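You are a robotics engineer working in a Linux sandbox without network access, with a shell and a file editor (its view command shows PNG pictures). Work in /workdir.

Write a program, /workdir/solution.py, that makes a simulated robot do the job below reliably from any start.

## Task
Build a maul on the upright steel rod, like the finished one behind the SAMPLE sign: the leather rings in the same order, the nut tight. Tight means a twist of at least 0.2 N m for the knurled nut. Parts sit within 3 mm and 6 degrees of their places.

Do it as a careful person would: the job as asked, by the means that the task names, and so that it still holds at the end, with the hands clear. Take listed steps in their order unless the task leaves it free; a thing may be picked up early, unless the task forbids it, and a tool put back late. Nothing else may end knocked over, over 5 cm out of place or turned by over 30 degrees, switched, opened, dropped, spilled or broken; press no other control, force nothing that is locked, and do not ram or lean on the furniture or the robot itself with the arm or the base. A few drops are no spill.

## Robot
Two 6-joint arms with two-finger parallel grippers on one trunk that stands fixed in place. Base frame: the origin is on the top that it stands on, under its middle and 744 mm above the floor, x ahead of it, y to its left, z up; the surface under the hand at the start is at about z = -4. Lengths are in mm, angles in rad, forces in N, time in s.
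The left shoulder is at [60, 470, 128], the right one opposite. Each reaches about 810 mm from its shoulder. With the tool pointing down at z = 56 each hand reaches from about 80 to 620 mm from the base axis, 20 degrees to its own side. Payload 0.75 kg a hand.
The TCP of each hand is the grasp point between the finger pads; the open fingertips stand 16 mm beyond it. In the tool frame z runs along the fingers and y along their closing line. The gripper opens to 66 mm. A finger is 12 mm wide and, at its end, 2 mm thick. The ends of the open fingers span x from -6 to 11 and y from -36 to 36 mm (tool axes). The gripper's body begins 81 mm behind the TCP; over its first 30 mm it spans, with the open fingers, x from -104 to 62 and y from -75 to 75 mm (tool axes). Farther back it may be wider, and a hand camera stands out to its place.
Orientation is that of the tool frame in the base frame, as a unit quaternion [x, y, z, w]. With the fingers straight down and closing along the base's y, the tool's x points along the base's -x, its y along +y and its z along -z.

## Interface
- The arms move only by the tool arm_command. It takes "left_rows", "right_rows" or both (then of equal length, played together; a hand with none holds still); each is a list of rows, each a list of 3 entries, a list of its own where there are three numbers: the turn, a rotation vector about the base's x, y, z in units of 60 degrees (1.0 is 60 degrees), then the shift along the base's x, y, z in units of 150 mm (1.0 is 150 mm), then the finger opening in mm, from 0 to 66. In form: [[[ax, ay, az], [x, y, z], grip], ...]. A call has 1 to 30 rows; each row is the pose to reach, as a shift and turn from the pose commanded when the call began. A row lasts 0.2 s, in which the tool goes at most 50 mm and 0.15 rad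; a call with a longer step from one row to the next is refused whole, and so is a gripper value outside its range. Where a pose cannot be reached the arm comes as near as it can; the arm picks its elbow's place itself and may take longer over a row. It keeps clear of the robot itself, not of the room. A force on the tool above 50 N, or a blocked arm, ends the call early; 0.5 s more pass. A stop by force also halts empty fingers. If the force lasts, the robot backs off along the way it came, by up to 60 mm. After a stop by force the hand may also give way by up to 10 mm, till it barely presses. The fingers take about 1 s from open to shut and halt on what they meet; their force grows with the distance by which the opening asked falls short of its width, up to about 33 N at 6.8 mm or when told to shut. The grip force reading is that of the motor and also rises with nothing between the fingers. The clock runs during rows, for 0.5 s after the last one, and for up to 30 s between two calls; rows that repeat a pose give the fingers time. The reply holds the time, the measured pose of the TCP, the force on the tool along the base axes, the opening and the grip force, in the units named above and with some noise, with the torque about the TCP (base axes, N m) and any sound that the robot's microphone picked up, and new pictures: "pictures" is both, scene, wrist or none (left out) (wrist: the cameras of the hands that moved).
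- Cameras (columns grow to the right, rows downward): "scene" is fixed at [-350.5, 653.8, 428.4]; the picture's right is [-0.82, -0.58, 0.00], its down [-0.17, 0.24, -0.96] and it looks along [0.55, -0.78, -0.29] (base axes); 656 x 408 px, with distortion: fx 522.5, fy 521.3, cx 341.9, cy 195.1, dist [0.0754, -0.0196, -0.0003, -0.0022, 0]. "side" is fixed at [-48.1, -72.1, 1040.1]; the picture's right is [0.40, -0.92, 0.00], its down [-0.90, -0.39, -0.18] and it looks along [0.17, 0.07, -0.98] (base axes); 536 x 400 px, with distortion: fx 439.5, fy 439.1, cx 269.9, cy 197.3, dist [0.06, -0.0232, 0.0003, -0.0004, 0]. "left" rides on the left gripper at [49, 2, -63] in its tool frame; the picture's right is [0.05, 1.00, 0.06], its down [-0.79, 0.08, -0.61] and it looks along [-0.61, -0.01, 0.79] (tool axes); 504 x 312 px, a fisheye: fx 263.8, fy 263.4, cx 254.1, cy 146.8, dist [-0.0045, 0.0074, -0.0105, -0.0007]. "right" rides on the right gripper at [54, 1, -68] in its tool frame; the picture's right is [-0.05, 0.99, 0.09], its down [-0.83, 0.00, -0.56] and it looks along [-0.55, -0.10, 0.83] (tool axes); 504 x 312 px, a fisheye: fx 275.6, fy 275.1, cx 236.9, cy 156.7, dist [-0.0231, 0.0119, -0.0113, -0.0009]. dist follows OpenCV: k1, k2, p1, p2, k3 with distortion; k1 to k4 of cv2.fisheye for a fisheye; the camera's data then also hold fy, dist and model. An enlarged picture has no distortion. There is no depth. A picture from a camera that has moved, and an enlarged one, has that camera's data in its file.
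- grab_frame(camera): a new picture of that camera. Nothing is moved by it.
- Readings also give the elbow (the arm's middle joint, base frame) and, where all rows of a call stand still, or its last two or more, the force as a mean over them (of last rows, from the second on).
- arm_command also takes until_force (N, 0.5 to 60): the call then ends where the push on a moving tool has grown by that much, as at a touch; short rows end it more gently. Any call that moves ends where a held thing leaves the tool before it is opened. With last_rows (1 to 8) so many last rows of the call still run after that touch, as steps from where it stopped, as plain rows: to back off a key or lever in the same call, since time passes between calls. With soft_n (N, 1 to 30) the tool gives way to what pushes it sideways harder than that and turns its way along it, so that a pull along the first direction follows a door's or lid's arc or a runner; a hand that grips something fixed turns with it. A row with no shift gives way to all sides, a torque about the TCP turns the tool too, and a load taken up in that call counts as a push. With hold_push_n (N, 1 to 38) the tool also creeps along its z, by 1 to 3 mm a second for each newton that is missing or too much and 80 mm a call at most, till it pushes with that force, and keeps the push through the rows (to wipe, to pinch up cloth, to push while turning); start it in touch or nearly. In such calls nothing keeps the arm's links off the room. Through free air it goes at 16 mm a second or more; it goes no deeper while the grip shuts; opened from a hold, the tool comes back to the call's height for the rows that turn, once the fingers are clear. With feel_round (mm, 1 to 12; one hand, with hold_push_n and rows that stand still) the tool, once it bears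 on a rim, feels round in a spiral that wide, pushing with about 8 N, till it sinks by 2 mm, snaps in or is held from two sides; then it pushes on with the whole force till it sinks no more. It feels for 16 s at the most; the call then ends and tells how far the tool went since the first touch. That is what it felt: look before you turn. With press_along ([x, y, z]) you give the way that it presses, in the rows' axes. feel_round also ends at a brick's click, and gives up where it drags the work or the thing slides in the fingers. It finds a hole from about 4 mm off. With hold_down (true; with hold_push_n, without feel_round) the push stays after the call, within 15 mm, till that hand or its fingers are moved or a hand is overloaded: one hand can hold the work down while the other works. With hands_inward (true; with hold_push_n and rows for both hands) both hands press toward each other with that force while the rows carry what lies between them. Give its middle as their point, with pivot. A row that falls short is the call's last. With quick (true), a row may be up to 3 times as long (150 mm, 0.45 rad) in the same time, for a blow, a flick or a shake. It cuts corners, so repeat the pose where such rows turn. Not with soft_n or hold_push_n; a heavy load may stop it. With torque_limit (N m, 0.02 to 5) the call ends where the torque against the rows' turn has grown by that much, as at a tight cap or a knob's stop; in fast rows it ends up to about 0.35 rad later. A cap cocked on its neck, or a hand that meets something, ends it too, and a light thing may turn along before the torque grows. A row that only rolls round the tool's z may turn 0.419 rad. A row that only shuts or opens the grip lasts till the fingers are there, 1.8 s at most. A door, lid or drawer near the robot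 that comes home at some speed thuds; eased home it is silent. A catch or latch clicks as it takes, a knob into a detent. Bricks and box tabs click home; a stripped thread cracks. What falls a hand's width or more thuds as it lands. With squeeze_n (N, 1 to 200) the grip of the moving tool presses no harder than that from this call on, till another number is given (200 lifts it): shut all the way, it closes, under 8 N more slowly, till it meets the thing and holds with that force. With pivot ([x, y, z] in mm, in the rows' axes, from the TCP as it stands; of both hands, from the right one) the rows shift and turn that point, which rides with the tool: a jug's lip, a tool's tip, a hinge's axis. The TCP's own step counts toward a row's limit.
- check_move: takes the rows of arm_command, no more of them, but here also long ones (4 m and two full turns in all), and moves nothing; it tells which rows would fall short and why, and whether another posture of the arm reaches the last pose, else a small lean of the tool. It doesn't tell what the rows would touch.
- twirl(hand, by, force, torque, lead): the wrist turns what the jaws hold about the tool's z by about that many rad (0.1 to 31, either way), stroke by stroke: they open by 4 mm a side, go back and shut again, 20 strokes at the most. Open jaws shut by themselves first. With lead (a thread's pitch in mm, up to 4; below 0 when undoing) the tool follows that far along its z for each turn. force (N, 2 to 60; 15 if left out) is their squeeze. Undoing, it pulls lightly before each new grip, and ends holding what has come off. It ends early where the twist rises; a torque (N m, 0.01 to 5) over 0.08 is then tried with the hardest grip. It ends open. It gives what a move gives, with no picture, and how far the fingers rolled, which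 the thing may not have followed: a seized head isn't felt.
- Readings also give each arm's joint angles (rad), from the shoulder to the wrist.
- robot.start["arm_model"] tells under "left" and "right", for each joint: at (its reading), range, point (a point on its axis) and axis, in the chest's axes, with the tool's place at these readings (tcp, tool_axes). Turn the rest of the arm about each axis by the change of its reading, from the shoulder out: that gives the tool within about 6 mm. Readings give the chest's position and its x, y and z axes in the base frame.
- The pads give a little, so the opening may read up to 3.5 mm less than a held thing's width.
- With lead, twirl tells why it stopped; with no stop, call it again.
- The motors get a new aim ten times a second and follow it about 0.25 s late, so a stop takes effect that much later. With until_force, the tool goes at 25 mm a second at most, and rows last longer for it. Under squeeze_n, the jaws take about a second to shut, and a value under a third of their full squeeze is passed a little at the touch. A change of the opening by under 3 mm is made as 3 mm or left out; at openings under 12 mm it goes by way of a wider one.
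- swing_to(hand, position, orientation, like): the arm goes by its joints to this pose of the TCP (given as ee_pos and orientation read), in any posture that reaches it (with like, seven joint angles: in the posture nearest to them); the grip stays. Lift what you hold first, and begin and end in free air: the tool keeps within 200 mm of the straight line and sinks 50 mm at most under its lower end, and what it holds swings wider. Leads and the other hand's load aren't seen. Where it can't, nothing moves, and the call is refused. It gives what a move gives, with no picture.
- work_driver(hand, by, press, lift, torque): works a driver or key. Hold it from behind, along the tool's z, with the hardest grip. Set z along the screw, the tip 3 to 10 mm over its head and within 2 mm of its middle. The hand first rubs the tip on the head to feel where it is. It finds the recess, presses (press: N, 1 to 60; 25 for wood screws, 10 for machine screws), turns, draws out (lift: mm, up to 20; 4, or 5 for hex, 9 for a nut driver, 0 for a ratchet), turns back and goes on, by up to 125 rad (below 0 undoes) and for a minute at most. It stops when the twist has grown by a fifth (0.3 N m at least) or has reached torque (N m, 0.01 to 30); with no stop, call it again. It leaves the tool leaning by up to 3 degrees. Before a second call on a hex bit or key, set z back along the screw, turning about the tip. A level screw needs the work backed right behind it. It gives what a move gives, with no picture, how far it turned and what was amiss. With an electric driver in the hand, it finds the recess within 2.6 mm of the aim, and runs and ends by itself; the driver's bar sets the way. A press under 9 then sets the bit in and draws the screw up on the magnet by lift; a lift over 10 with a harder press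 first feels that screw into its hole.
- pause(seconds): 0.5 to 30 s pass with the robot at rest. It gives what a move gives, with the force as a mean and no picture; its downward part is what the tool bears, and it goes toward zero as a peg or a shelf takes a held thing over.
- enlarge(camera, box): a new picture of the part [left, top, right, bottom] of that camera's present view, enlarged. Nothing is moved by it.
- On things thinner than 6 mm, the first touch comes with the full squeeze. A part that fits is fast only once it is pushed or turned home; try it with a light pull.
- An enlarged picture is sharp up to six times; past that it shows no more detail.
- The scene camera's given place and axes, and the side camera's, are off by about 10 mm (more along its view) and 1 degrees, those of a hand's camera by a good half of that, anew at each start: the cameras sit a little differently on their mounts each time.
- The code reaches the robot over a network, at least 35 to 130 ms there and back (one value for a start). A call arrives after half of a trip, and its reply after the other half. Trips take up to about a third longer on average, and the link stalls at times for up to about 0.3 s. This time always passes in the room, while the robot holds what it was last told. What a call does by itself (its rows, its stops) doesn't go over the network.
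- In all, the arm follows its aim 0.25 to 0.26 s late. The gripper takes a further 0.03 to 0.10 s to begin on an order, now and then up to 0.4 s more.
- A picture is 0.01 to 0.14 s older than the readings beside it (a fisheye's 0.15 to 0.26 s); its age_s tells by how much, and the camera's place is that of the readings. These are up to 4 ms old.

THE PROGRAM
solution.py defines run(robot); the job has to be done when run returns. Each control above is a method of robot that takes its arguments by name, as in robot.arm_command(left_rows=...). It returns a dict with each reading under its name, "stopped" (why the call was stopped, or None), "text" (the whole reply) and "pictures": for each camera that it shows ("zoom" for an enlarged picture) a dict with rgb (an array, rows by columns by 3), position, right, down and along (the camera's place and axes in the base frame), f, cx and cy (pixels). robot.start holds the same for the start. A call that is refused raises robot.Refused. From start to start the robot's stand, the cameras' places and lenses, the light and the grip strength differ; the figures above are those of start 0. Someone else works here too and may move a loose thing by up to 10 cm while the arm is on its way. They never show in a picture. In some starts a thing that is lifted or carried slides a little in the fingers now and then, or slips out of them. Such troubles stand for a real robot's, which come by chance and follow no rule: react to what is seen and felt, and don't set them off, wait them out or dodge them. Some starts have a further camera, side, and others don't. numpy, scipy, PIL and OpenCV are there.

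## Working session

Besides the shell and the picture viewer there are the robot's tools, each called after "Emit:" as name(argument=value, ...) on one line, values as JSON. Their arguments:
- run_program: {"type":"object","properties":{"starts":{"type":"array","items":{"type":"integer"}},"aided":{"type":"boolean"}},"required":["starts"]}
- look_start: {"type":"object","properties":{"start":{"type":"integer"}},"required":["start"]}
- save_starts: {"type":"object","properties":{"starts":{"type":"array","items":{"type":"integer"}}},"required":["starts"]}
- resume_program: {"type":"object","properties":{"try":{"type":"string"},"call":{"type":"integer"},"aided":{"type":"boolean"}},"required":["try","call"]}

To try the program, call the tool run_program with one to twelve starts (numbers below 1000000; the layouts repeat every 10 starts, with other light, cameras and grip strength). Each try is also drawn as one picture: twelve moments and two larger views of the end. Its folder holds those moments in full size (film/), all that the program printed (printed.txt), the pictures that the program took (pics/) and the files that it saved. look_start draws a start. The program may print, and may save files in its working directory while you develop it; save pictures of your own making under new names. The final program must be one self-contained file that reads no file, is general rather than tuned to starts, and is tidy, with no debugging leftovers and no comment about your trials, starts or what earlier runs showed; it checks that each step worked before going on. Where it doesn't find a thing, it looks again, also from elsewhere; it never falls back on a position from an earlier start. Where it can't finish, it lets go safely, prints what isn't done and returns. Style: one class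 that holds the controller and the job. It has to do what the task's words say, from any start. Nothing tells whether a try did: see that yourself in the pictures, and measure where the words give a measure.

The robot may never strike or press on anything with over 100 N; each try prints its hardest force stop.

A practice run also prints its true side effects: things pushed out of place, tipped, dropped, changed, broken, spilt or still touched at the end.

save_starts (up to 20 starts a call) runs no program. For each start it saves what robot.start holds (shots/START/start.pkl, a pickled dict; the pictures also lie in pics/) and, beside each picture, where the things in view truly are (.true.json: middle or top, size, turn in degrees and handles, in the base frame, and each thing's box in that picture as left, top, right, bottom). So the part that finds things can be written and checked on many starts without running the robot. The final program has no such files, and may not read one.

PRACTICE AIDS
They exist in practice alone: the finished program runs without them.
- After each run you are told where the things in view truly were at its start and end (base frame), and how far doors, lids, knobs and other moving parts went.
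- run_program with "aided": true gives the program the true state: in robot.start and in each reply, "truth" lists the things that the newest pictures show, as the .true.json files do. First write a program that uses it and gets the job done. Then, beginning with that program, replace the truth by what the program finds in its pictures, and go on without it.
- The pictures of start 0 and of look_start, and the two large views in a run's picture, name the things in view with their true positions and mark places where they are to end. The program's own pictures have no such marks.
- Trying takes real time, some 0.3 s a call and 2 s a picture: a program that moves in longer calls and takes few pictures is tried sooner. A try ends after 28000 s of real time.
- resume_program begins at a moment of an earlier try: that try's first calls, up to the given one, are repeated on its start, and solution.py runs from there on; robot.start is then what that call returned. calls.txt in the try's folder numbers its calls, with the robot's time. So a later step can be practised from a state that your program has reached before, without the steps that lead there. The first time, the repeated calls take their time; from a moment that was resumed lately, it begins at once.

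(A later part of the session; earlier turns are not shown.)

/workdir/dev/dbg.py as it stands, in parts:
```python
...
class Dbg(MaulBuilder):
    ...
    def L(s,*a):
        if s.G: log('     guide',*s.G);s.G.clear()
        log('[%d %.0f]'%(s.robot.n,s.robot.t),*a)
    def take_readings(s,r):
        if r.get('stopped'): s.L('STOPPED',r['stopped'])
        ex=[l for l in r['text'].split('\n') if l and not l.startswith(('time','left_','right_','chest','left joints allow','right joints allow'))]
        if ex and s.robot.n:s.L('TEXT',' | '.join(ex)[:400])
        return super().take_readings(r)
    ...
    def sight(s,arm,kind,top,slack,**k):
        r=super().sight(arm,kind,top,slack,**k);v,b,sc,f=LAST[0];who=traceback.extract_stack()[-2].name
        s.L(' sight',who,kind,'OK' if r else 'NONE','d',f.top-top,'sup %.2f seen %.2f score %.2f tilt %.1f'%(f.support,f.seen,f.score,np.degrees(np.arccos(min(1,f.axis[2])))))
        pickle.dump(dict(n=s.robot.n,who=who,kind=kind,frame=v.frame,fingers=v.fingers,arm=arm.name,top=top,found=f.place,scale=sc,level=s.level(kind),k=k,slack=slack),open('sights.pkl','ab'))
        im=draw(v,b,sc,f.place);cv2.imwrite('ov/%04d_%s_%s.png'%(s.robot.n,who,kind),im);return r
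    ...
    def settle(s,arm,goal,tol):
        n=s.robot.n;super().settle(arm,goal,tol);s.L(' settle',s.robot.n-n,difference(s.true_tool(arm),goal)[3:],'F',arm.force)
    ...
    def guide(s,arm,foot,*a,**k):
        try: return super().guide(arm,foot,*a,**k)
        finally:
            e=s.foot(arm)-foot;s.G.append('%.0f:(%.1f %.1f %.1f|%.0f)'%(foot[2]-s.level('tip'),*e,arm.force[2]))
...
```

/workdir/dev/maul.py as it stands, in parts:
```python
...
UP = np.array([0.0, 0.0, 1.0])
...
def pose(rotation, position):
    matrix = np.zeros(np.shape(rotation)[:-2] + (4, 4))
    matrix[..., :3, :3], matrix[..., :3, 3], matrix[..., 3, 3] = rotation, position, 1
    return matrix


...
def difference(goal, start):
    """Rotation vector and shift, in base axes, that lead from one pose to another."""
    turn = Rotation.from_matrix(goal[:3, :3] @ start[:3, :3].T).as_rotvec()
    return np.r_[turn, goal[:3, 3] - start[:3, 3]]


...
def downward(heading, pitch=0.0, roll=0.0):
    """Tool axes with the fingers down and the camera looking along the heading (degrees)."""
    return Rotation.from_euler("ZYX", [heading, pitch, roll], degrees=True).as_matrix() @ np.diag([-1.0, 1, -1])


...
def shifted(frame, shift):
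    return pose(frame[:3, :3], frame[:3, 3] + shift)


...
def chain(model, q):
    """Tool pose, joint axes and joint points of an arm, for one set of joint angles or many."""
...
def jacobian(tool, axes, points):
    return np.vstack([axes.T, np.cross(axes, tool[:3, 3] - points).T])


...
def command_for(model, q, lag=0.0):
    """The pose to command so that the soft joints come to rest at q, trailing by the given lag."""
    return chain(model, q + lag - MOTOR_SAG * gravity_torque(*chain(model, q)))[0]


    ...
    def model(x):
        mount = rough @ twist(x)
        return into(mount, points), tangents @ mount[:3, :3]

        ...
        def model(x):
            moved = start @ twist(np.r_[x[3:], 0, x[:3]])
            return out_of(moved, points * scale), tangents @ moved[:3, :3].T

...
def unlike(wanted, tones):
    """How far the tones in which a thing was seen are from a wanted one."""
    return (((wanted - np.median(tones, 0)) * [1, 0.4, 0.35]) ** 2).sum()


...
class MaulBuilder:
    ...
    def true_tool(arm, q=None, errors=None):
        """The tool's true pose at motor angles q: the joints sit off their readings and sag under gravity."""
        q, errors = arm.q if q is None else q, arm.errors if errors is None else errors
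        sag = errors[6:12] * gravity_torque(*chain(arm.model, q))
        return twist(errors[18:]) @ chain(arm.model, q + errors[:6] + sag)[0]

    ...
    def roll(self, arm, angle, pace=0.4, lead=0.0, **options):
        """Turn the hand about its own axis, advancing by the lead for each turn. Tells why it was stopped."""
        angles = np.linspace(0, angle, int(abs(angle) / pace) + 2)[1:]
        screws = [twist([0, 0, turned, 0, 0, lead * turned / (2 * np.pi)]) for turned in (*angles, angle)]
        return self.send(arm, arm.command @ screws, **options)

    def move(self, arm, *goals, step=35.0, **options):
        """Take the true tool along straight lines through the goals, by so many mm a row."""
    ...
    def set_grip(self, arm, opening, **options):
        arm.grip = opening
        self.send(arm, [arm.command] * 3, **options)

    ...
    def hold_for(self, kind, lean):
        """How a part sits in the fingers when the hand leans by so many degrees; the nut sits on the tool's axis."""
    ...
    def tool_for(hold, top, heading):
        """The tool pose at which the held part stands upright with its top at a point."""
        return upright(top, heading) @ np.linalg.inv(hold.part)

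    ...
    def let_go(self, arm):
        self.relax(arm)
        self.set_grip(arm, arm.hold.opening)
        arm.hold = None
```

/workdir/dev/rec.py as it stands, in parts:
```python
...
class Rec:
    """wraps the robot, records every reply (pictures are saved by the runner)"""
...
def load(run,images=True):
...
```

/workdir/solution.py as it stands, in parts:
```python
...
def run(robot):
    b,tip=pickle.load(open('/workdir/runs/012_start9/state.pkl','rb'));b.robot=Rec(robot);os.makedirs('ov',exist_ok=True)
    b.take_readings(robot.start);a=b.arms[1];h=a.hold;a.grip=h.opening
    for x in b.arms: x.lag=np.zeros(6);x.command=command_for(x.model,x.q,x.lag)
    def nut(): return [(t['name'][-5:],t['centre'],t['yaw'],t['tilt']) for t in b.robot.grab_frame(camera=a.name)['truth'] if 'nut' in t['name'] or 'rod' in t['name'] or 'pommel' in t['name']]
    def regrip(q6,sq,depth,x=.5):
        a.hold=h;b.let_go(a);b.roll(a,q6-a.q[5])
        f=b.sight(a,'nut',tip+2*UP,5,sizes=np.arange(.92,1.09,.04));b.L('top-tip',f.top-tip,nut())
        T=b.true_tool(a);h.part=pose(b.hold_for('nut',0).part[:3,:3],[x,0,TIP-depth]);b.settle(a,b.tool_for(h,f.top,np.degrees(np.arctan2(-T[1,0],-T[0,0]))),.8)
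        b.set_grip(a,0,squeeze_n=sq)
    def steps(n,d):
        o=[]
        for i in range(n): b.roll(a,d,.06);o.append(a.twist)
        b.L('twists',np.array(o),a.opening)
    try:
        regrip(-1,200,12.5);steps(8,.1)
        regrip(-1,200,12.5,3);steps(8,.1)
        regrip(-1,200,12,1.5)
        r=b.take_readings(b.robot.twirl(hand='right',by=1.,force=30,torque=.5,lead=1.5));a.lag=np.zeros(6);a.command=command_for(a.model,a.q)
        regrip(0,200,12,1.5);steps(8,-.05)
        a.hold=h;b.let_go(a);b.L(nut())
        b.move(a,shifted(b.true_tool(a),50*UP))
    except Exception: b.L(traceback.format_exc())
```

Emit:
resume_program(try="015_start9", call=667, aided=true)

```text
start 9: the program ran to its end; ended at 813 s after 64 calls; force stops 0; side effects: none; picture: runs/016_start9/film.png
truly, at the start (base frame, mm): maul head middle [163.0, -272.0, 35.0], turned 85.0 degrees; brass collar middle [93.0, -241.0, 10.0], turned 23.0 degrees; black leather ring middle [221.0, 50.0, 8.0], turned -17.0 degrees; tan leather ring middle [285.0, 111.0, 8.0], turned 114.0 degrees; undyed leather ring middle [144.0, 56.0, 8.0], turned -114.0 degrees; undyed leather ring middle [127.0, -8.0, 8.0], turned 106.0 degrees; tan leather ring middle [178.0, 123.0, 8.0], turned -167.0 degrees; black leather ring middle [262.0, -18.0, 8.0], turned -145.0 degrees; tan leather ring middle [276.0, 48.0, 8.0], turned 152.0 degrees; tan leather ring middle [207.0, -1.0, 8.0], turned 5.0 degrees; black leather ring middle [228.0, 105.0, 8.0], turned -71.0 degrees; steel pommel middle [82.0, -168.0, 7.0], turned -139.0 degrees; knurled nut middle [154.0, -204.0, 10.0], turned -36.0 degrees; finished maul middle [259.0, -164.0, 104.0], turned -104.0 degrees; glue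 bottle middle [353.0, -375.0, 82.0], turned 158.0 degrees; maul rod middle [134.0, -76.0, 103.0], turned -104.0 degrees
truly, at the end (base frame, mm): maul head middle [134.0, -76.0, 43.0], turned 107.0 degrees; brass collar middle [133.0, -76.0, 82.0], turned 4.0 degrees; black leather ring middle [133.0, -77.0, 146.0], turned -31.0 degrees; tan leather ring middle [133.0, -76.0, 156.0], turned 116.0 degrees; undyed leather ring middle [134.0, -76.0, 125.0], turned -114.0 degrees; undyed leather ring middle [133.0, -77.0, 115.0], turned 155.0 degrees; tan leather ring middle [134.0, -76.0, 105.0], turned 168.0 degrees; black leather ring middle [134.0, -76.0, 95.0], turned -113.0 degrees; tan leather ring middle [134.0, -77.0, 136.0], turned 88.0 degrees; tan leather ring middle [134.0, -76.0, 166.0], turned -10.0 degrees; black leather ring middle [133.0, -77.0, 177.0], turned -80.0 degrees; steel pommel middle [133.0, -76.0, 186.0], turned -122.0 degrees; knurled nut middle [134.0, -76.0, 197.0], turned 51.0 degrees; maul rod middle [134.0, -76.0, 103.0], turned -101.0 degrees; finished maul middle [259.0, -165.0, 104.0], turned -104.0 degrees; maul job board middle [197.0, -92.0, 9.0], turned -104.0 degrees
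```

```bash
cd /workdir; cat $(ls -d runs/* | tail -1)/dbg.txt | cut -c1-360
```

```text
[4 745]  sight regrip nut OK d [ 0.09  0.38 -0.26] sup 0.88 seen 1.00 score 0.53 tilt 0.0
[5 745] top-tip [0.09 0.38 1.74] [('ommel', [134.0, -76.0, 186.0], -115.0, 0), ('d nut', [134.0, -76.0, 197.0], 92.0, 0), ('l rod', [134.0, -76.0, 103.0], -103.0, 0)]
[8 749]  settle 3 [ 0.02 -0.65  0.5 ] F [0.8 0.5 2.3]
[17 760] twists [0.07 0.04 0.09 0.08 0.08 0.07 0.08 0.07] 24.6
[21 763]  sight regrip nut OK d [-0.05 -0.03 -0.02] sup 0.88 seen 1.00 score 0.56 tilt 0.0
[22 763] top-tip [-0.05 -0.03  1.98] [('ommel', [134.0, -76.0, 186.0], -127.0, 0), ('d nut', [134.0, -76.0, 197.0], 47.0, 0), ('l rod', [134.0, -76.0, 103.0], -107.0, 0)]
[28 771]  settle 6 [ 0.42  0.14 -0.9 ] F [-0.1  3.9 -0.6]
[37 782] twists [0.3  0.2  0.19 0.28 0.33 0.24 0.24 0.32] 24.3
[41 785]  sight regrip nut OK d [-0.33  0.11 -0.13] sup 0.90 seen 1.00 score 0.53 tilt 0.0
[42 785] top-tip [-0.33  0.11  1.87] [('ommel', [133.0, -76.0, 186.0], -130.0, 0), ('d nut', [134.0, -76.0, 197.0], 43.0, 0), ('l rod', [134.0, -76.0, 103.0], -107.0, 0)]
[44 788]  settle 2 [0.32 0.15 0.26] F [ 0.3 -0.2  1.1]
[46 796] TEXT fingers rolled: 0.995 | strokes: 1
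[50 800]  sight regrip nut OK d [ 0.04  0.07 -0.3 ] sup 0.86 seen 1.00 score 0.56 tilt 0.0
[51 800] top-tip [0.04 0.07 1.7 ] [('ommel', [133.0, -76.0, 186.0], -131.0, 0), ('d nut', [134.0, -76.0, 197.0], 41.0, 0), ('l rod', [134.0, -76.0, 103.0], -107.0, 0)]
[51 800]  settle 0 [-0.42 -0.68 -0.82] F [-0.2  0.9  1.5]
[60 810] twists [-0.03 -0.12 -0.27 -0.27 -0.21 -0.2  -0.14 -0.15] 24.3
[63 812] [('ommel', [133.0, -76.0, 186.0], -122.0, 0), ('d nut', [134.0, -76.0, 197.0], 51.0, 0), ('l rod', [134.0, -76.0, 103.0], -101.0, 0)]
```

```bash
cd /workdir && python3 - <<'E'
s=open('solution.py').read()
i=s.index('        regrip(-1,200,12.5)');j=s.index('        a.hold=h;b.let_go(a);b.L(nut())')
s=s[:i]+'''        for d in (10,10,12.5): regrip(-1,200,d);steps(6,.1)
'''+s[j:]
s=s.replace("o.append(a.twist)","o.append('%.2f/%s/%.0f'%(a.twist,','.join('%.0f'%x[2] for x in nut()),a.force[2]))").replace("np.array(o)","*o")
open('solution.py','w').write(s)
E
```

```text
(no output)
```

Emit:
resume_program(try="015_start9", call=667, aided=true)

```text
start 9: the program ran to its end; ended at 797 s after 69 calls; force stops 0; side effects: none; picture: runs/017_start9/film.png
truly, at the start (base frame, mm): maul head middle [163.0, -272.0, 35.0], turned 85.0 degrees; brass collar middle [93.0, -241.0, 10.0], turned 23.0 degrees; black leather ring middle [221.0, 50.0, 8.0], turned -17.0 degrees; tan leather ring middle [285.0, 111.0, 8.0], turned 114.0 degrees; undyed leather ring middle [144.0, 56.0, 8.0], turned -114.0 degrees; undyed leather ring middle [127.0, -8.0, 8.0], turned 106.0 degrees; tan leather ring middle [178.0, 123.0, 8.0], turned -167.0 degrees; black leather ring middle [262.0, -18.0, 8.0], turned -145.0 degrees; tan leather ring middle [276.0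, 48.0, 8.0], turned 152.0 degrees; tan leather ring middle [207.0, -1.0, 8.0], turned 5.0 degrees; black leather ring middle [228.0, 105.0, 8.0], turned -71.0 degrees; steel pommel middle [82.0, -168.0, 7.0], turned -139.0 degrees; knurled nut middle [154.0, -204.0, 10.0], turned -36.0 degrees; finished maul middle [259.0, -164.0, 104.0], turned -104.0 degrees; glue bottle middle [353.0, -375.0, 82.0], turned 158.0 degrees; maul rod middle [134.0, -76.0, 103.0], turned -104.0 degrees
truly, at the end (base frame, mm): maul head middle [134.0, -76.0, 43.0], turned 99.0 degrees; brass collar middle [133.0, -75.0, 82.0], turned -4.0 degrees; black leather ring middle [133.0, -76.0, 146.0], turned -40.0 degrees; tan leather ring middle [133.0, -76.0, 156.0], turned 107.0 degrees; undyed leather ring middle [134.0, -76.0, 125.0], turned -121.0 degrees; undyed leather ring middle [133.0, -76.0, 115.0], turned 148.0 degrees; tan leather ring middle [134.0, -76.0, 105.0], turned 161.0 degrees; black leather ring middle [134.0, -75.0, 95.0], turned -120.0 degrees; tan leather ring middle [133.0, -76.0, 136.0], turned 79.0 degrees; tan leather ring middle [134.0, -75.0, 166.0], turned -19.0 degrees; black leather ring middle [133.0, -76.0, 177.0], turned -88.0 degrees; steel pommel middle [134.0, -76.0, 186.0], turned -132.0 degrees; knurled nut middle [134.0, -76.0, 197.0], turned 64.0 degrees; maul rod middle [134.0, -76.0, 103.0], turned -106.0 degrees; finished maul middle [259.0, -165.0, 104.0], turned -104.0 degrees; maul job board middle [197.0, -92.0, 9.0], turned -104.0 degrees
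```

```bash
cd /workdir; cat $(ls -d runs/* | tail -1)/dbg.txt | grep -v sight | cut -c1-360
```

```text
[5 745] top-tip [0.09 0.38 1.74] [('ommel', [134.0, -76.0, 186.0], -115.0, 0), ('d nut', [134.0, -76.0, 197.0], 92.0, 0), ('l rod', [134.0, -76.0, 103.0], -103.0, 0)]
[11 753]  settle 6 [-1.06  1.31 -1.29] F [ 0.2 -0.9  0.4]
[24 762] twists 0.17/-119,88,-107/1 0.27/-120,83,-107/3 0.30/-121,77,-107/1 0.26/-122,76,-107/1 0.16/-123,76,-107/2 0.18/-123,75,-107/1 24.3
[29 765] top-tip [-0.15  0.09  2.05] [('ommel', [134.0, -76.0, 186.0], -123.0, 0), ('d nut', [134.0, -76.0, 197.0], 75.0, 0), ('l rod', [134.0, -76.0, 103.0], -107.0, 0)]
[30 766]  settle 1 [ 0.56  0.48 -0.4 ] F [-0.3  1.  -2.3]
[43 776] twists 0.22/-124,74,-107/-0 0.22/-124,74,-107/0 0.31/-126,72,-107/0 0.36/-127,70,-107/-0 0.18/-128,69,-107/0 0.19/-128,69,-107/0 24.0
[48 779] top-tip [0.04 0.03 1.95] [('ommel', [134.0, -76.0, 186.0], -128.0, 0), ('d nut', [134.0, -76.0, 197.0], 69.0, 0), ('l rod', [134.0, -76.0, 103.0], -106.0, 0)]
[52 784]  settle 4 [ 0.27 -0.47  0.36] F [-0.8 -4.1 -2.5]
[65 793] twists 0.24/-129,68,-107/-0 0.22/-130,67,-107/-0 0.23/-130,67,-107/1 0.34/-131,65,-107/2 0.31/-132,64,-107/2 0.26/-133,63,-107/2 24.3
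[68 796] [('ommel', [134.0, -76.0, 186.0], -132.0, 0), ('d nut', [134.0, -76.0, 197.0], 64.0, 0), ('l rod', [134.0, -76.0, 103.0], -106.0, 0)]
```

```bash
cd /workdir && python3 - <<'E'
s=open('solution.py').read()
i=s.index('        for d in (10,10');j=s.index('        a.hold=h;b.let_go(a);b.L(nut())')
s=s[:i]+'''        regrip(-1,200,12.5)
        for i in range(8): b.roll(a,.1,.06);b.L('%.2f'%a.twist,a.force,b.true_tool(a)[:3,3]-tip)
        steps(12,.1)
'''+s[j:]
open('solution.py','w').write(s)
import sys;sys.path.insert(0,'dev')
from rec import *
for run,rg in (('016',(6,30)),('017',(9,18))):
  for c in load('runs/%s_start9'%run,False)[slice(*rg)]:
    r=c['reply']
    if 'right_opening' in r and not 12<c['n']<17: print(run,c['n'],r['right_ee_pos'],r['right_opening'],r['right_ft_force'],r['right_ft_torque'])
E
```

```text
016 6 [126.5, -74.4, 212.2] 37.8 [1.0, 5.7, 1.9] [-0.14, -0.01, 0.03]
016 7 [127.6, -74.3, 211.4] 37.8 [-1.3, 0.6, 1.9] [-0.1, 0.04, -0.01]
016 8 [127.4, -74.7, 209.1] 37.8 [0.8, 0.5, 2.3] [0.04, 0.01, -0.03]
016 9 [127.3, -75.1, 208.3] 24.6 [0.1, 1.7, 6.2] [-0.13, -0.08, 0.0]
016 10 [127.4, -75.2, 208.3] 24.6 [-0.7, -1.6, 1.6] [0.3, -0.01, 0.06]
016 11 [126.9, -75.1, 208.3] 24.6 [0.7, -2.9, 0.9] [0.09, -0.17, 0.03]
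016 12 [126.9, -75.1, 208.3] 24.6 [1.1, -1.0, 0.1] [0.08, -0.09, 0.08]
016 17 [127.3, -74.9, 208.2] 24.6 [0.9, 0.6, 0.3] [-0.05, -0.09, 0.07]
016 18 [127.3, -74.9, 208.2] 24.6 [0.5, -2.2, -2.1] [0.03, 0.0, 0.02]
016 19 [127.3, -74.9, 208.2] 37.5 [-0.9, -2.9, -2.1] [0.05, -0.02, -0.02]
016 20 [127.2, -74.3, 208.4] 37.5 [0.3, 0.2, 1.6] [-0.16, 0.02, 0.02]
016 23 [125.6, -72.1, 208.0] 37.5 [-1.1, -4.6, -2.6] [0.16, -0.03, -0.04]
016 24 [124.7, -71.9, 210.2] 37.5 [-0.2, 2.0, -1.4] [0.13, -0.05, 0.0]
016 25 [125.3, -74.2, 208.3] 37.5 [1.0, 6.0, 1.4] [-0.14, 0.02, 0.04]
016 26 [125.2, -74.1, 209.0] 37.5 [-1.3, -4.7, -1.5] [-0.08, -0.01, -0.01]
016 27 [125.5, -72.1, 207.8] 37.5 [-1.3, -4.4, -2.1] [0.14, -0.05, 0.01]
016 28 [125.7, -73.0, 207.8] 37.5 [-0.1, 3.9, -0.6] [0.15, -0.03, -0.01]
016 29 [125.5, -72.9, 208.5] 24.6 [1.4, 4.5, 0.3] [-0.03, -0.1, 0.01]
017 9 [127.7, -74.3, 212.6] 37.8 [-1.1, -4.3, -2.8] [0.15, 0.0, 0.03]
017 10 [126.8, -73.4, 212.6] 37.8 [0.1, -3.3, -0.9] [-0.05, 0.04, 0.01]
017 11 [126.2, -72.9, 209.8] 37.8 [0.2, -0.9, 0.4] [-0.02, -0.09, 0.0]
017 12 [126.3, -73.0, 209.2] 24.6 [-0.9, 1.9, 4.2] [-0.15, 0.03, 0.0]
017 17 [126.7, -73.0, 209.2] 24.6 [0.5, 0.2, 1.2] [-0.03, -0.08, 0.3]
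```

Emit:
resume_program(try="015_start9", call=667, aided=true)

```text
start 9: the program ran to its end; ended at 779 s after 45 calls; force stops 0; side effects: none; picture: runs/018_start9/film.png
truly, at the start (base frame, mm): maul head middle [163.0, -272.0, 35.0], turned 85.0 degrees; brass collar middle [93.0, -241.0, 10.0], turned 23.0 degrees; black leather ring middle [221.0, 50.0, 8.0], turned -17.0 degrees; tan leather ring middle [285.0, 111.0, 8.0], turned 114.0 degrees; undyed leather ring middle [144.0, 56.0, 8.0], turned -114.0 degrees; undyed leather ring middle [127.0, -8.0, 8.0], turned 106.0 degrees; tan leather ring middle [178.0, 123.0, 8.0], turned -167.0 degrees; black leather ring middle [262.0, -18.0, 8.0], turned -145.0 degrees; tan leather ring middle [276.0, 48.0, 8.0], turned 152.0 degrees; tan leather ring middle [207.0, -1.0, 8.0], turned 5.0 degrees; black leather ring middle [228.0, 105.0, 8.0], turned -71.0 degrees; steel pommel middle [82.0, -168.0, 7.0], turned -139.0 degrees; knurled nut middle [154.0, -204.0, 10.0], turned -36.0 degrees; finished maul middle [259.0, -164.0, 104.0], turned -104.0 degrees; glue bottle middle [353.0, -375.0, 82.0], turned 158.0 degrees; maul rod middle [134.0, -76.0, 103.0], turned -104.0 degrees
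truly, at the end (base frame, mm): maul head middle [134.0, -76.0, 43.0], turned 101.0 degrees; brass collar middle [133.0, -76.0, 82.0], turned -2.0 degrees; black leather ring middle [134.0, -76.0, 146.0], turned -43.0 degrees; tan leather ring middle [133.0, -76.0, 156.0], turned 100.0 degrees; undyed leather ring middle [134.0, -76.0, 125.0], turned -122.0 degrees; undyed leather ring middle [133.0, -76.0, 115.0], turned 147.0 degrees; tan leather ring middle [134.0, -76.0, 105.0], turned 161.0 degrees; black leather ring middle [134.0, -75.0, 94.0], turned -119.0 degrees; tan leather ring middle [134.0, -77.0, 135.0], turned 78.0 degrees; tan leather ring middle [134.0, -76.0, 166.0], turned -29.0 degrees; black leather ring middle [133.0, -76.0, 176.0], turned -103.0 degrees; steel pommel middle [134.0, -76.0, 186.0], turned -145.0 degrees; knurled nut middle [134.0, -76.0, 197.0], turned -21.0 degrees; maul rod middle [134.0, -76.0, 103.0], turned -106.0 degrees; finished maul middle [259.0, -165.0, 104.0], turned -104.0 degrees; maul job board middle [197.0, -92.0, 9.0], turned -104.0 degrees
```

```bash
cd /workdir; cat $(ls -d runs/* | tail -1)/dbg.txt | grep -v sight | cut -c1-360
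```

```text
[5 745] top-tip [0.09 0.38 1.74] [('ommel', [134.0, -76.0, 186.0], -115.0, 0), ('d nut', [134.0, -76.0, 197.0], 92.0, 0), ('l rod', [134.0, -76.0, 103.0], -103.0, 0)]
[8 749]  settle 3 [ 0.02 -0.65  0.5 ] F [0.8 0.5 2.3]
[10 752] 0.07 [-0.7 -1.6  1.6] [-0.36 -0.35  5.02]
[11 753] 0.04 [ 0.7 -2.9  0.9] [-0.78 -0.27  5.02]
[12 754] 0.09 [ 1.1 -1.   0.1] [-0.84 -0.25  5.01]
[13 755] 0.08 [ 0.9 -0.4  0.8] [-0.65 -0.35  4.9 ]
[14 756] 0.08 [-1.  -2.2  0.4] [-0.49 -0.2   4.9 ]
[15 758] 0.07 [ 0.6 -0.2  0.5] [-0.54 -0.16  4.92]
[16 759] 0.08 [ 0.6  0.8 -0.5] [-0.6  -0.19  4.88]
[17 760] 0.07 [0.9 0.5 0.2] [-0.57 -0.21  4.87]
[41 775] twists 0.11/-128,41,-107/3 0.12/-129,36,-107/2 0.06/-130,29,-107/3 0.12/-132,24,-107/1 0.10/-133,18,-107/1 0.09/-135,13,-107/1 0.13/-136,7,-107/1 0.10/-138,1,-107/1 0.11/-140,-5,-107/0 0.13/-142,-10,-107/1 0.09/-144,-16,-107/0 0.14/-145,-21,-107/1 24.6
[44 778] [('ommel', [134.0, -76.0, 186.0], -145.0, 0), ('d nut', [134.0, -76.0, 197.0], -21.0, 0), ('l rod', [134.0, -76.0, 103.0], -106.0, 0)]
```

```bash
cd /workdir && cat > solution.py <<'E'
import sys; sys.path.insert(0,'/workdir/dev')
from dbg import *
def run(robot):
    b,tip=pickle.load(open('/workdir/runs/012_start9/state.pkl','rb'));b.robot=Rec(robot);os.makedirs('ov',exist_ok=True)
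    b.take_readings(robot.start);a=b.arms[1];h=a.hold
    for x in b.arms: x.command=command_for(x.model,x.q,x.lag)
    def nut(): return [(t['name'][-5:],t['centre'],t['yaw'],t['tilt']) for t in b.robot.grab_frame(camera=a.name)['truth'] if 'nut' in t['name'] or 'rod' in t['name']]
    def see():
        f=b.sight(a,'nut',tip+11*UP,5,sizes=np.arange(.92,1.09,.04),lean=.1);b.L('top-tip',f.top-tip,nut());return f
    try:
        b.guide(a,tip-6*UP,step=1.5,pressing=True);b.L(nut())
        b.let_go(a);f=see()
        for off in (2.5,-2.5):
            T=b.true_tool(a);h.part=shifted(b.hold_for('nut',0).part,[0,off,2]);b.settle(a,b.tool_for(h,f.top,np.degrees(np.arctan2(-T[1,0],-T[0,0]))),1.)
            b.set_grip(a,29);b.L('half',nut());see()
            b.set_grip(a,0,squeeze_n=15);b.L('shut',nut());a.hold=h;b.let_go(a);f=see()
        T=b.true_tool(a);h.part=shifted(b.hold_for('nut',0).part,[0,0,2]);b.settle(a,b.tool_for(h,f.top,np.degrees(np.arctan2(-T[1,0],-T[0,0]))),1.)
        b.set_grip(a,0,squeeze_n=15);b.move(a,shifted(b.true_tool(a),4*UP));b.L('pulled',nut(),a.force)
    except Exception: b.L(traceback.format_exc())
E
```

```text
(no output)
```

Emit:
resume_program(try="012_start9", call=590, aided=true)

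```text
start 9: the program ran to its end; ended at 648 s after 33 calls; force stops 0; side effects: maul nut is still touched; picture: runs/019_start9/film.png
truly, at the start (base frame, mm): maul head middle [163.0, -272.0, 35.0], turned 85.0 degrees; brass collar middle [93.0, -241.0, 10.0], turned 23.0 degrees; black leather ring middle [221.0, 50.0, 8.0], turned -17.0 degrees; tan leather ring middle [285.0, 111.0, 8.0], turned 114.0 degrees; undyed leather ring middle [144.0, 56.0, 8.0], turned -114.0 degrees; undyed leather ring middle [127.0, -8.0, 8.0], turned 106.0 degrees; tan leather ring middle [178.0, 123.0, 8.0], turned -167.0 degrees; black leather ring middle [262.0, -18.0, 8.0], turned -145.0 degrees; tan leather ring middle [276.0, 48.0, 8.0], turned 152.0 degrees; tan leather ring middle [207.0, -1.0, 8.0], turned 5.0 degrees; black leather ring middle [228.0, 105.0, 8.0], turned -71.0 degrees; steel pommel middle [82.0, -168.0, 7.0], turned -139.0 degrees; knurled nut middle [154.0, -204.0, 10.0], turned -36.0 degrees; finished maul middle [259.0, -164.0, 104.0], turned -104.0 degrees; glue bottle middle [353.0, -375.0, 82.0], turned 158.0 degrees; maul rod middle [134.0, -76.0, 103.0], turned -104.0 degrees
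truly, at the end (base frame, mm): maul head middle [134.0, -76.0, 43.0], turned 104.0 degrees; brass collar middle [134.0, -75.0, 83.0], turned 2.0 degrees; black leather ring middle [134.0, -76.0, 146.0], turned -30.0 degrees; tan leather ring middle [134.0, -75.0, 156.0], turned 119.0 degrees; undyed leather ring middle [134.0, -76.0, 125.0], turned -115.0 degrees; undyed leather ring middle [134.0, -76.0, 115.0], turned 153.0 degrees; tan leather ring middle [134.0, -75.0, 105.0], turned 166.0 degrees; black leather ring middle [134.0, -75.0, 95.0], turned -115.0 degrees; tan leather ring middle [134.0, -76.0, 135.0], turned 87.0 degrees; tan leather ring middle [134.0, -75.0, 166.0], turned -5.0 degrees; black leather ring middle [134.0, -75.0, 176.0], turned -73.0 degrees; steel pommel middle [134.0, -75.0, 186.0], turned -115.0 degrees; knurled nut middle [135.0, -75.0, 208.0], turned -13.0 degrees; maul rod middle [134.0, -76.0, 103.0], turned -104.0 degrees; finished maul middle [259.0, -165.0, 104.0], turned -104.0 degrees; maul job board middle [197.0, -92.0, 9.0], turned -104.0 degrees
```

```bash
cd /workdir; cat $(ls -d runs/* | tail -1)/dbg.txt | cut -c1-200
```

```text
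     guide -6:(-0.1 1.3 3.2|11)
[2 625] [('d nut', [134.0, -75.0, 207.0], -13.0, 0), ('l rod', [134.0, -76.0, 103.0], -104.0, 0)]
[5 627]  sight see nut OK d [-0.52  0.25  0.28] sup 0.87 seen 1.00 score 0.53 tilt 0.2
[6 627] top-tip [-0.52  0.25 11.28] [('d nut', [133.0, -76.0, 207.0], -13.0, 0), ('l rod', [133.0, -76.0, 103.0], -104.0, 0)]
[7 629]  settle 1 [0.23 0.18 0.63] F [0.1 4.6 0.8]
[9 630] half [('d nut', [134.0, -76.0, 207.0], -13.0, 0), ('l rod', [134.0, -76.0, 103.0], -104.0, 0)]
[10 630]  sight see nut OK d [-0.11  0.01  0.33] sup 0.85 seen 0.91 score 0.54 tilt 0.2
[11 630] top-tip [-0.11  0.01 11.33] [('d nut', [134.0, -76.0, 207.0], -13.0, 0), ('l rod', [134.0, -76.0, 103.0], -104.0, 0)]
[13 632] shut [('d nut', [135.0, -77.0, 207.0], -13.0, 1), ('l rod', [134.0, -77.0, 103.0], -104.0, 1)]
[16 634]  sight see nut OK d [-0.5  -0.03  0.21] sup 0.87 seen 1.00 score 0.57 tilt 0.1
[17 634] top-tip [-0.5  -0.03 11.21] [('d nut', [133.0, -76.0, 207.0], -13.0, 0), ('l rod', [133.0, -76.0, 103.0], -104.0, 0)]
[18 636]  settle 1 [ 0.34 -0.06  0.52] F [0.6 1.4 2.8]
[20 637] half [('d nut', [133.0, -76.0, 207.0], -13.0, 0), ('l rod', [133.0, -76.0, 103.0], -104.0, 0)]
[21 637]  sight see nut OK d [-1.02 -0.01  0.42] sup 0.91 seen 0.93 score 0.52 tilt 0.3
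[22 637] top-tip [-1.02 -0.01 11.42] [('d nut', [133.0, -76.0, 207.0], -13.0, 0), ('l rod', [133.0, -76.0, 103.0], -104.0, 0)]
[24 639] shut [('d nut', [131.0, -76.0, 207.0], -13.0, 1), ('l rod', [132.0, -76.0, 103.0], -104.0, 1)]
[27 641]  sight see nut OK d [-0.39 -0.01  0.34] sup 0.86 seen 1.00 score 0.54 tilt 0.2
[28 641] top-tip [-0.39 -0.01 11.34] [('d nut', [133.0, -76.0, 207.0], -13.0, 0), ('l rod', [133.0, -76.0, 103.0], -104.0, 0)]
[30 644]  settle 2 [ 0.63 -0.51 -1.01] F [-1.4 -5.3 -2.9]
[33 647] pulled [('d nut', [135.0, -75.0, 208.0], -13.0, 0), ('l rod', [134.0, -76.0, 103.0], -104.0, 0)] [-1.9 -4.5 -2. ]
```

```bash
cd /workdir && ls runs; python3 - <<'E'
import sys;sys.path.insert(0,'dev')
from dbg import *
import json
b,tip=pickle.load(open('/workdir/runs/012_start9/state.pkl','rb'))
th={id(s.thing):s.thing for s in b.sightings}.values()
R=[t for t in th if t.kind=='ring']
for t in R: print(np.median(t.tones,0),np.ptp(t.tones,axis=0),np.array([unlike(np.median(t.tones,0),o.tones) for o in R]))
for s in range(20):
    for f in glob.glob(f'shots/{s}/pics/*scene.true.json'):
        d=json.load(open(f));d=d if isinstance(d,list) else d.get('things',d)
        r=[t for t in d if t['name']=='maul rod'][0];c=np.array(r['centre'][:2]);print(s,c,r['foot_top_z'],round(min(np.hypot(*(c-[60,470])),np.hypot(*(c-[60,-470])))),end=' | ')
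a=b.arms[0];a.errors=a.errors*0;print(a.model.limits)
for z in (215,245,275):
  o=[]
  for r in range(460,540,10):
    q=np.array([-1.3,.3,1,0,1.8,0]);g=pose(downward(-80),[60+r*np.cos(np.radians(-80)),470+r*np.sin(np.radians(-80)),z])
    for _ in range(50): 
        m=difference(g,b.true_tool(a,q));st=np.linalg.lstsq(jacobian(*chain(a.model,q)),m,rcond=None)[0];q=q+st/max(1,abs(st).max()/.3)
    o.append('%d:%s'%(r,q[[1,2,4]] if abs(m).max()<.1 else '-'))
  print(z,*o)
E
```

```text
002_start0
003_start0
004_start2
004_start3
004_start6
004_start7
004_start9
005_start0
006_start0
006_start3
006_start6
006_start9
007_start0
007_start3
008_start0
009_start21
009_start24
009_start25
009_start27
009_start28
009_start30
010_start0
011_start9
012_start9
013_start9
014_start9
015_start9
016_start9
017_start9
018_start9
019_start9
[0.81 0.54 4.16] [0.06 0.17 0.23] [0.   0.01 0.   0.   0.28 0.28 0.42 0.41 0.41 0.   0.31 0.   0.   0.   0.44 0.44 0.44 0.31]
[0.74 0.4  4.28] [0.17 0.24 0.22] [0.01 0.   0.01 0.01 0.19 0.2  0.34 0.32 0.32 0.01 0.22 0.01 0.01 0.01 0.35 0.36 0.35 0.22]
[0.82 0.55 4.16] [0.12 0.27 0.25] [0.   0.01 0.   0.   0.28 0.29 0.44 0.42 0.42 0.   0.32 0.   0.   0.   0.45 0.46 0.45 0.32]
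[0.81 0.54 4.18] [0.12 0.2  0.34] [0.   0.01 0.   0.   0.27 0.28 0.43 0.41 0.41 0.   0.31 0.   0.   0.   0.44 0.45 0.44 0.31]
[0.39 0.36 5.02] [0.02 0.03 0.08] [0.28 0.19 0.28 0.27 0.   0.   0.25 0.22 0.21 0.23 0.   0.24 0.25 0.27 0.23 0.25 0.24 0.  ]
[0.38 0.36 5.04] [0.02 0.03 0.1 ] [0.28 0.2  0.29 0.28 0.   0.   0.25 0.23 0.21 0.24 0.   0.25 0.26 0.28 0.24 0.26 0.25 0.  ]
[0.21 0.06 3.74] [0.03 0.04 0.35] [0.42 0.34 0.44 0.43 0.25 0.25 0.   0.   0.   0.4  0.27 0.39 0.41 0.42 0.   0.   0.   0.26]
[0.21 0.07 3.82] [0.03 0.03 0.21] [0.41 0.32 0.42 0.41 0.22 0.23 0.   0.   0.   0.39 0.24 0.37 0.4  0.41 0.   0.   0.   0.23]
[0.2  0.06 3.88] [0.03 0.04 0.4 ] [0.41 0.32 0.42 0.41 0.21 0.21 0.   0.   0.   0.39 0.22 0.37 0.4  0.41 0.   0.   0.   0.22]
[0.78 0.55 4.25] [0.04 0.06 0.11] [0.   0.01 0.   0.   0.23 0.24 0.4  0.39 0.39 0.   0.27 0.   0.   0.   0.42 0.42 0.42 0.27]
[0.37 0.37 5.1 ] [0.   0.   0.06] [0.31 0.22 0.32 0.31 0.   0.   0.27 0.24 0.22 0.27 0.   0.28 0.29 0.31 0.25 0.27 0.26 0.  ]
[0.78 0.52 4.18] [0.04 0.12 0.15] [0.   0.01 0.   0.   0.24 0.25 0.39 0.37 0.37 0.   0.28 0.   0.   0.   0.4  0.41 0.4  0.28]
[0.79 0.56 4.2 ] [0.01 0.05 0.07] [0.   0.01 0.   0.   0.25 0.26 0.41 0.4  0.4  0.   0.29 0.   0.   0.   0.43 0.43 0.43 0.29]
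[0.8  0.6  4.16] [0.02 0.08 0.09] [0.   0.01 0.   0.   0.27 0.28 0.42 0.41 0.41 0.   0.31 0.   0.   0.   0.44 0.44 0.44 0.31]
[0.19 0.07 3.8 ] [0.01 0.02 0.07] [0.44 0.35 0.45 0.44 0.23 0.24 0.   0.   0.   0.42 0.25 0.4  0.43 0.44 0.   0.   0.   0.25]
[0.19 0.06 3.73] [0.01 0.01 0.12] [0.44 0.36 0.46 0.45 0.25 0.26 0.   0.   0.   0.42 0.27 0.41 0.43 0.44 0.   0.   0.   0.27]
[0.19 0.06 3.78] [0.01 0.01 0.17] [0.44 0.35 0.45 0.44 0.24 0.25 0.   0.   0.   0.42 0.26 0.4  0.43 0.44 0.   0.   0.   0.25]
[0.36 0.36 5.09] [0.03 0.03 0.11] [0.31 0.22 0.32 0.31 0.   0.   0.26 0.23 0.22 0.27 0.   0.28 0.29 0.31 0.25 0.27 0.25 0.  ]
0 [134.  27.] [5.0, 231.0] 449 | 1 [160.   8.] [8.0, 238.0] 473 | Traceback (most recent call last):
  File "<stdin>", line 11, in <module>
IndexError: list index out of range
```

```bash
cd /workdir && python3 - <<'E'
import sys;sys.path.insert(0,'dev')
from dbg import *
import json
b,tip=pickle.load(open('/workdir/runs/012_start9/state.pkl','rb'))
for s in range(20):
    for f in glob.glob(f'shots/{s}/pics/*.true.json'):
        d=json.load(open(f));d=d if isinstance(d,list) else d.get('things',d)
        r=[t for t in d if t['name']=='maul rod']
        if r: r=r[0];c=np.array(r['centre'][:2]);print(s,c,r['foot_top_z'],round(min(np.hypot(*(c-[60,470])),np.hypot(*(c-[60,-470])))),end=' | ');break
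a=b.arms[0];a.errors=a.errors*0;print(a.model.limits)
for z in (215,245,275):
  o=[]
  for r in range(460,540,10):
    q=np.array([-1.3,.3,1,0,1.8,0]);g=pose(downward(-80),[60+r*np.cos(np.radians(-80)),470+r*np.sin(np.radians(-80)),z])
    for _ in range(50): 
        m=difference(g,b.true_tool(a,q));st=np.linalg.lstsq(jacobian(*chain(a.model,q)),m,rcond=None)[0];q=q+st/max(1,abs(st).max()/.3)
    o.append('%d:%s'%(r,q[[1,2,4]] if abs(m).max()<.1 else '-'))
  print(z,*o)
E
```

```text
0 [134.  27.] [5.0, 231.0] 449 | 1 [160.   8.] [8.0, 238.0] 473 | 3 [193.  62.] [6.0, 236.0] 429 | 4 [128. -71.] [4.0, 228.0] 405 | 5 [158.   2.] [5.0, 225.0] 478 | 6 [140. -70.] [0.0, 210.0] 408 | 8 [130. -80.] [0.0, 202.0] 396 | 9 [134. -76.] [3.0, 203.0] 401 | 10 [134.  27.] [5.0, 231.0] 449 | 11 [160.   8.] [8.0, 238.0] 473 | 12 [145. -77.] [0.0, 203.0] 402 | 13 [193.  62.] [6.0, 236.0] 429 | 14 [128. -71.] [4.0, 228.0] 405 | 15 [158.   2.] [5.0, 225.0] 478 | 16 [140. -70.] [0.0, 210.0] 408 | 18 [130. -80.] [0.0, 202.0] 396 | [[-3.05 -1.82  0.03 -3.05 -1.83 -3.05]
 [ 3.05  1.22  3.11  3.05  2.2   3.05]]
215 460:[0.36 1.12 1.66] 470:[0.4  1.06 1.68] 480:[0.44 0.99 1.71] 490:[0.49 0.91 1.74] 500:[0.54 0.82 1.78] 510:[0.6  0.72 1.82] 520:[0.67 0.6  1.87] 530:[0.77 0.41 1.96]
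245 460:[0.38 0.99 1.77] 470:[0.42 0.92 1.8 ] 480:[0.47 0.84 1.83] 490:[0.53 0.74 1.87] 500:[0.6  0.63 1.92] 510:[0.68 0.47 1.99] 520:- 530:-
275 460:[0.42 0.83 1.9 ] 470:[0.47 0.74 1.93] 480:[0.54 0.62 1.98] 490:[0.62 0.47 2.05] 500:- 510:- 520:- 530:-
```

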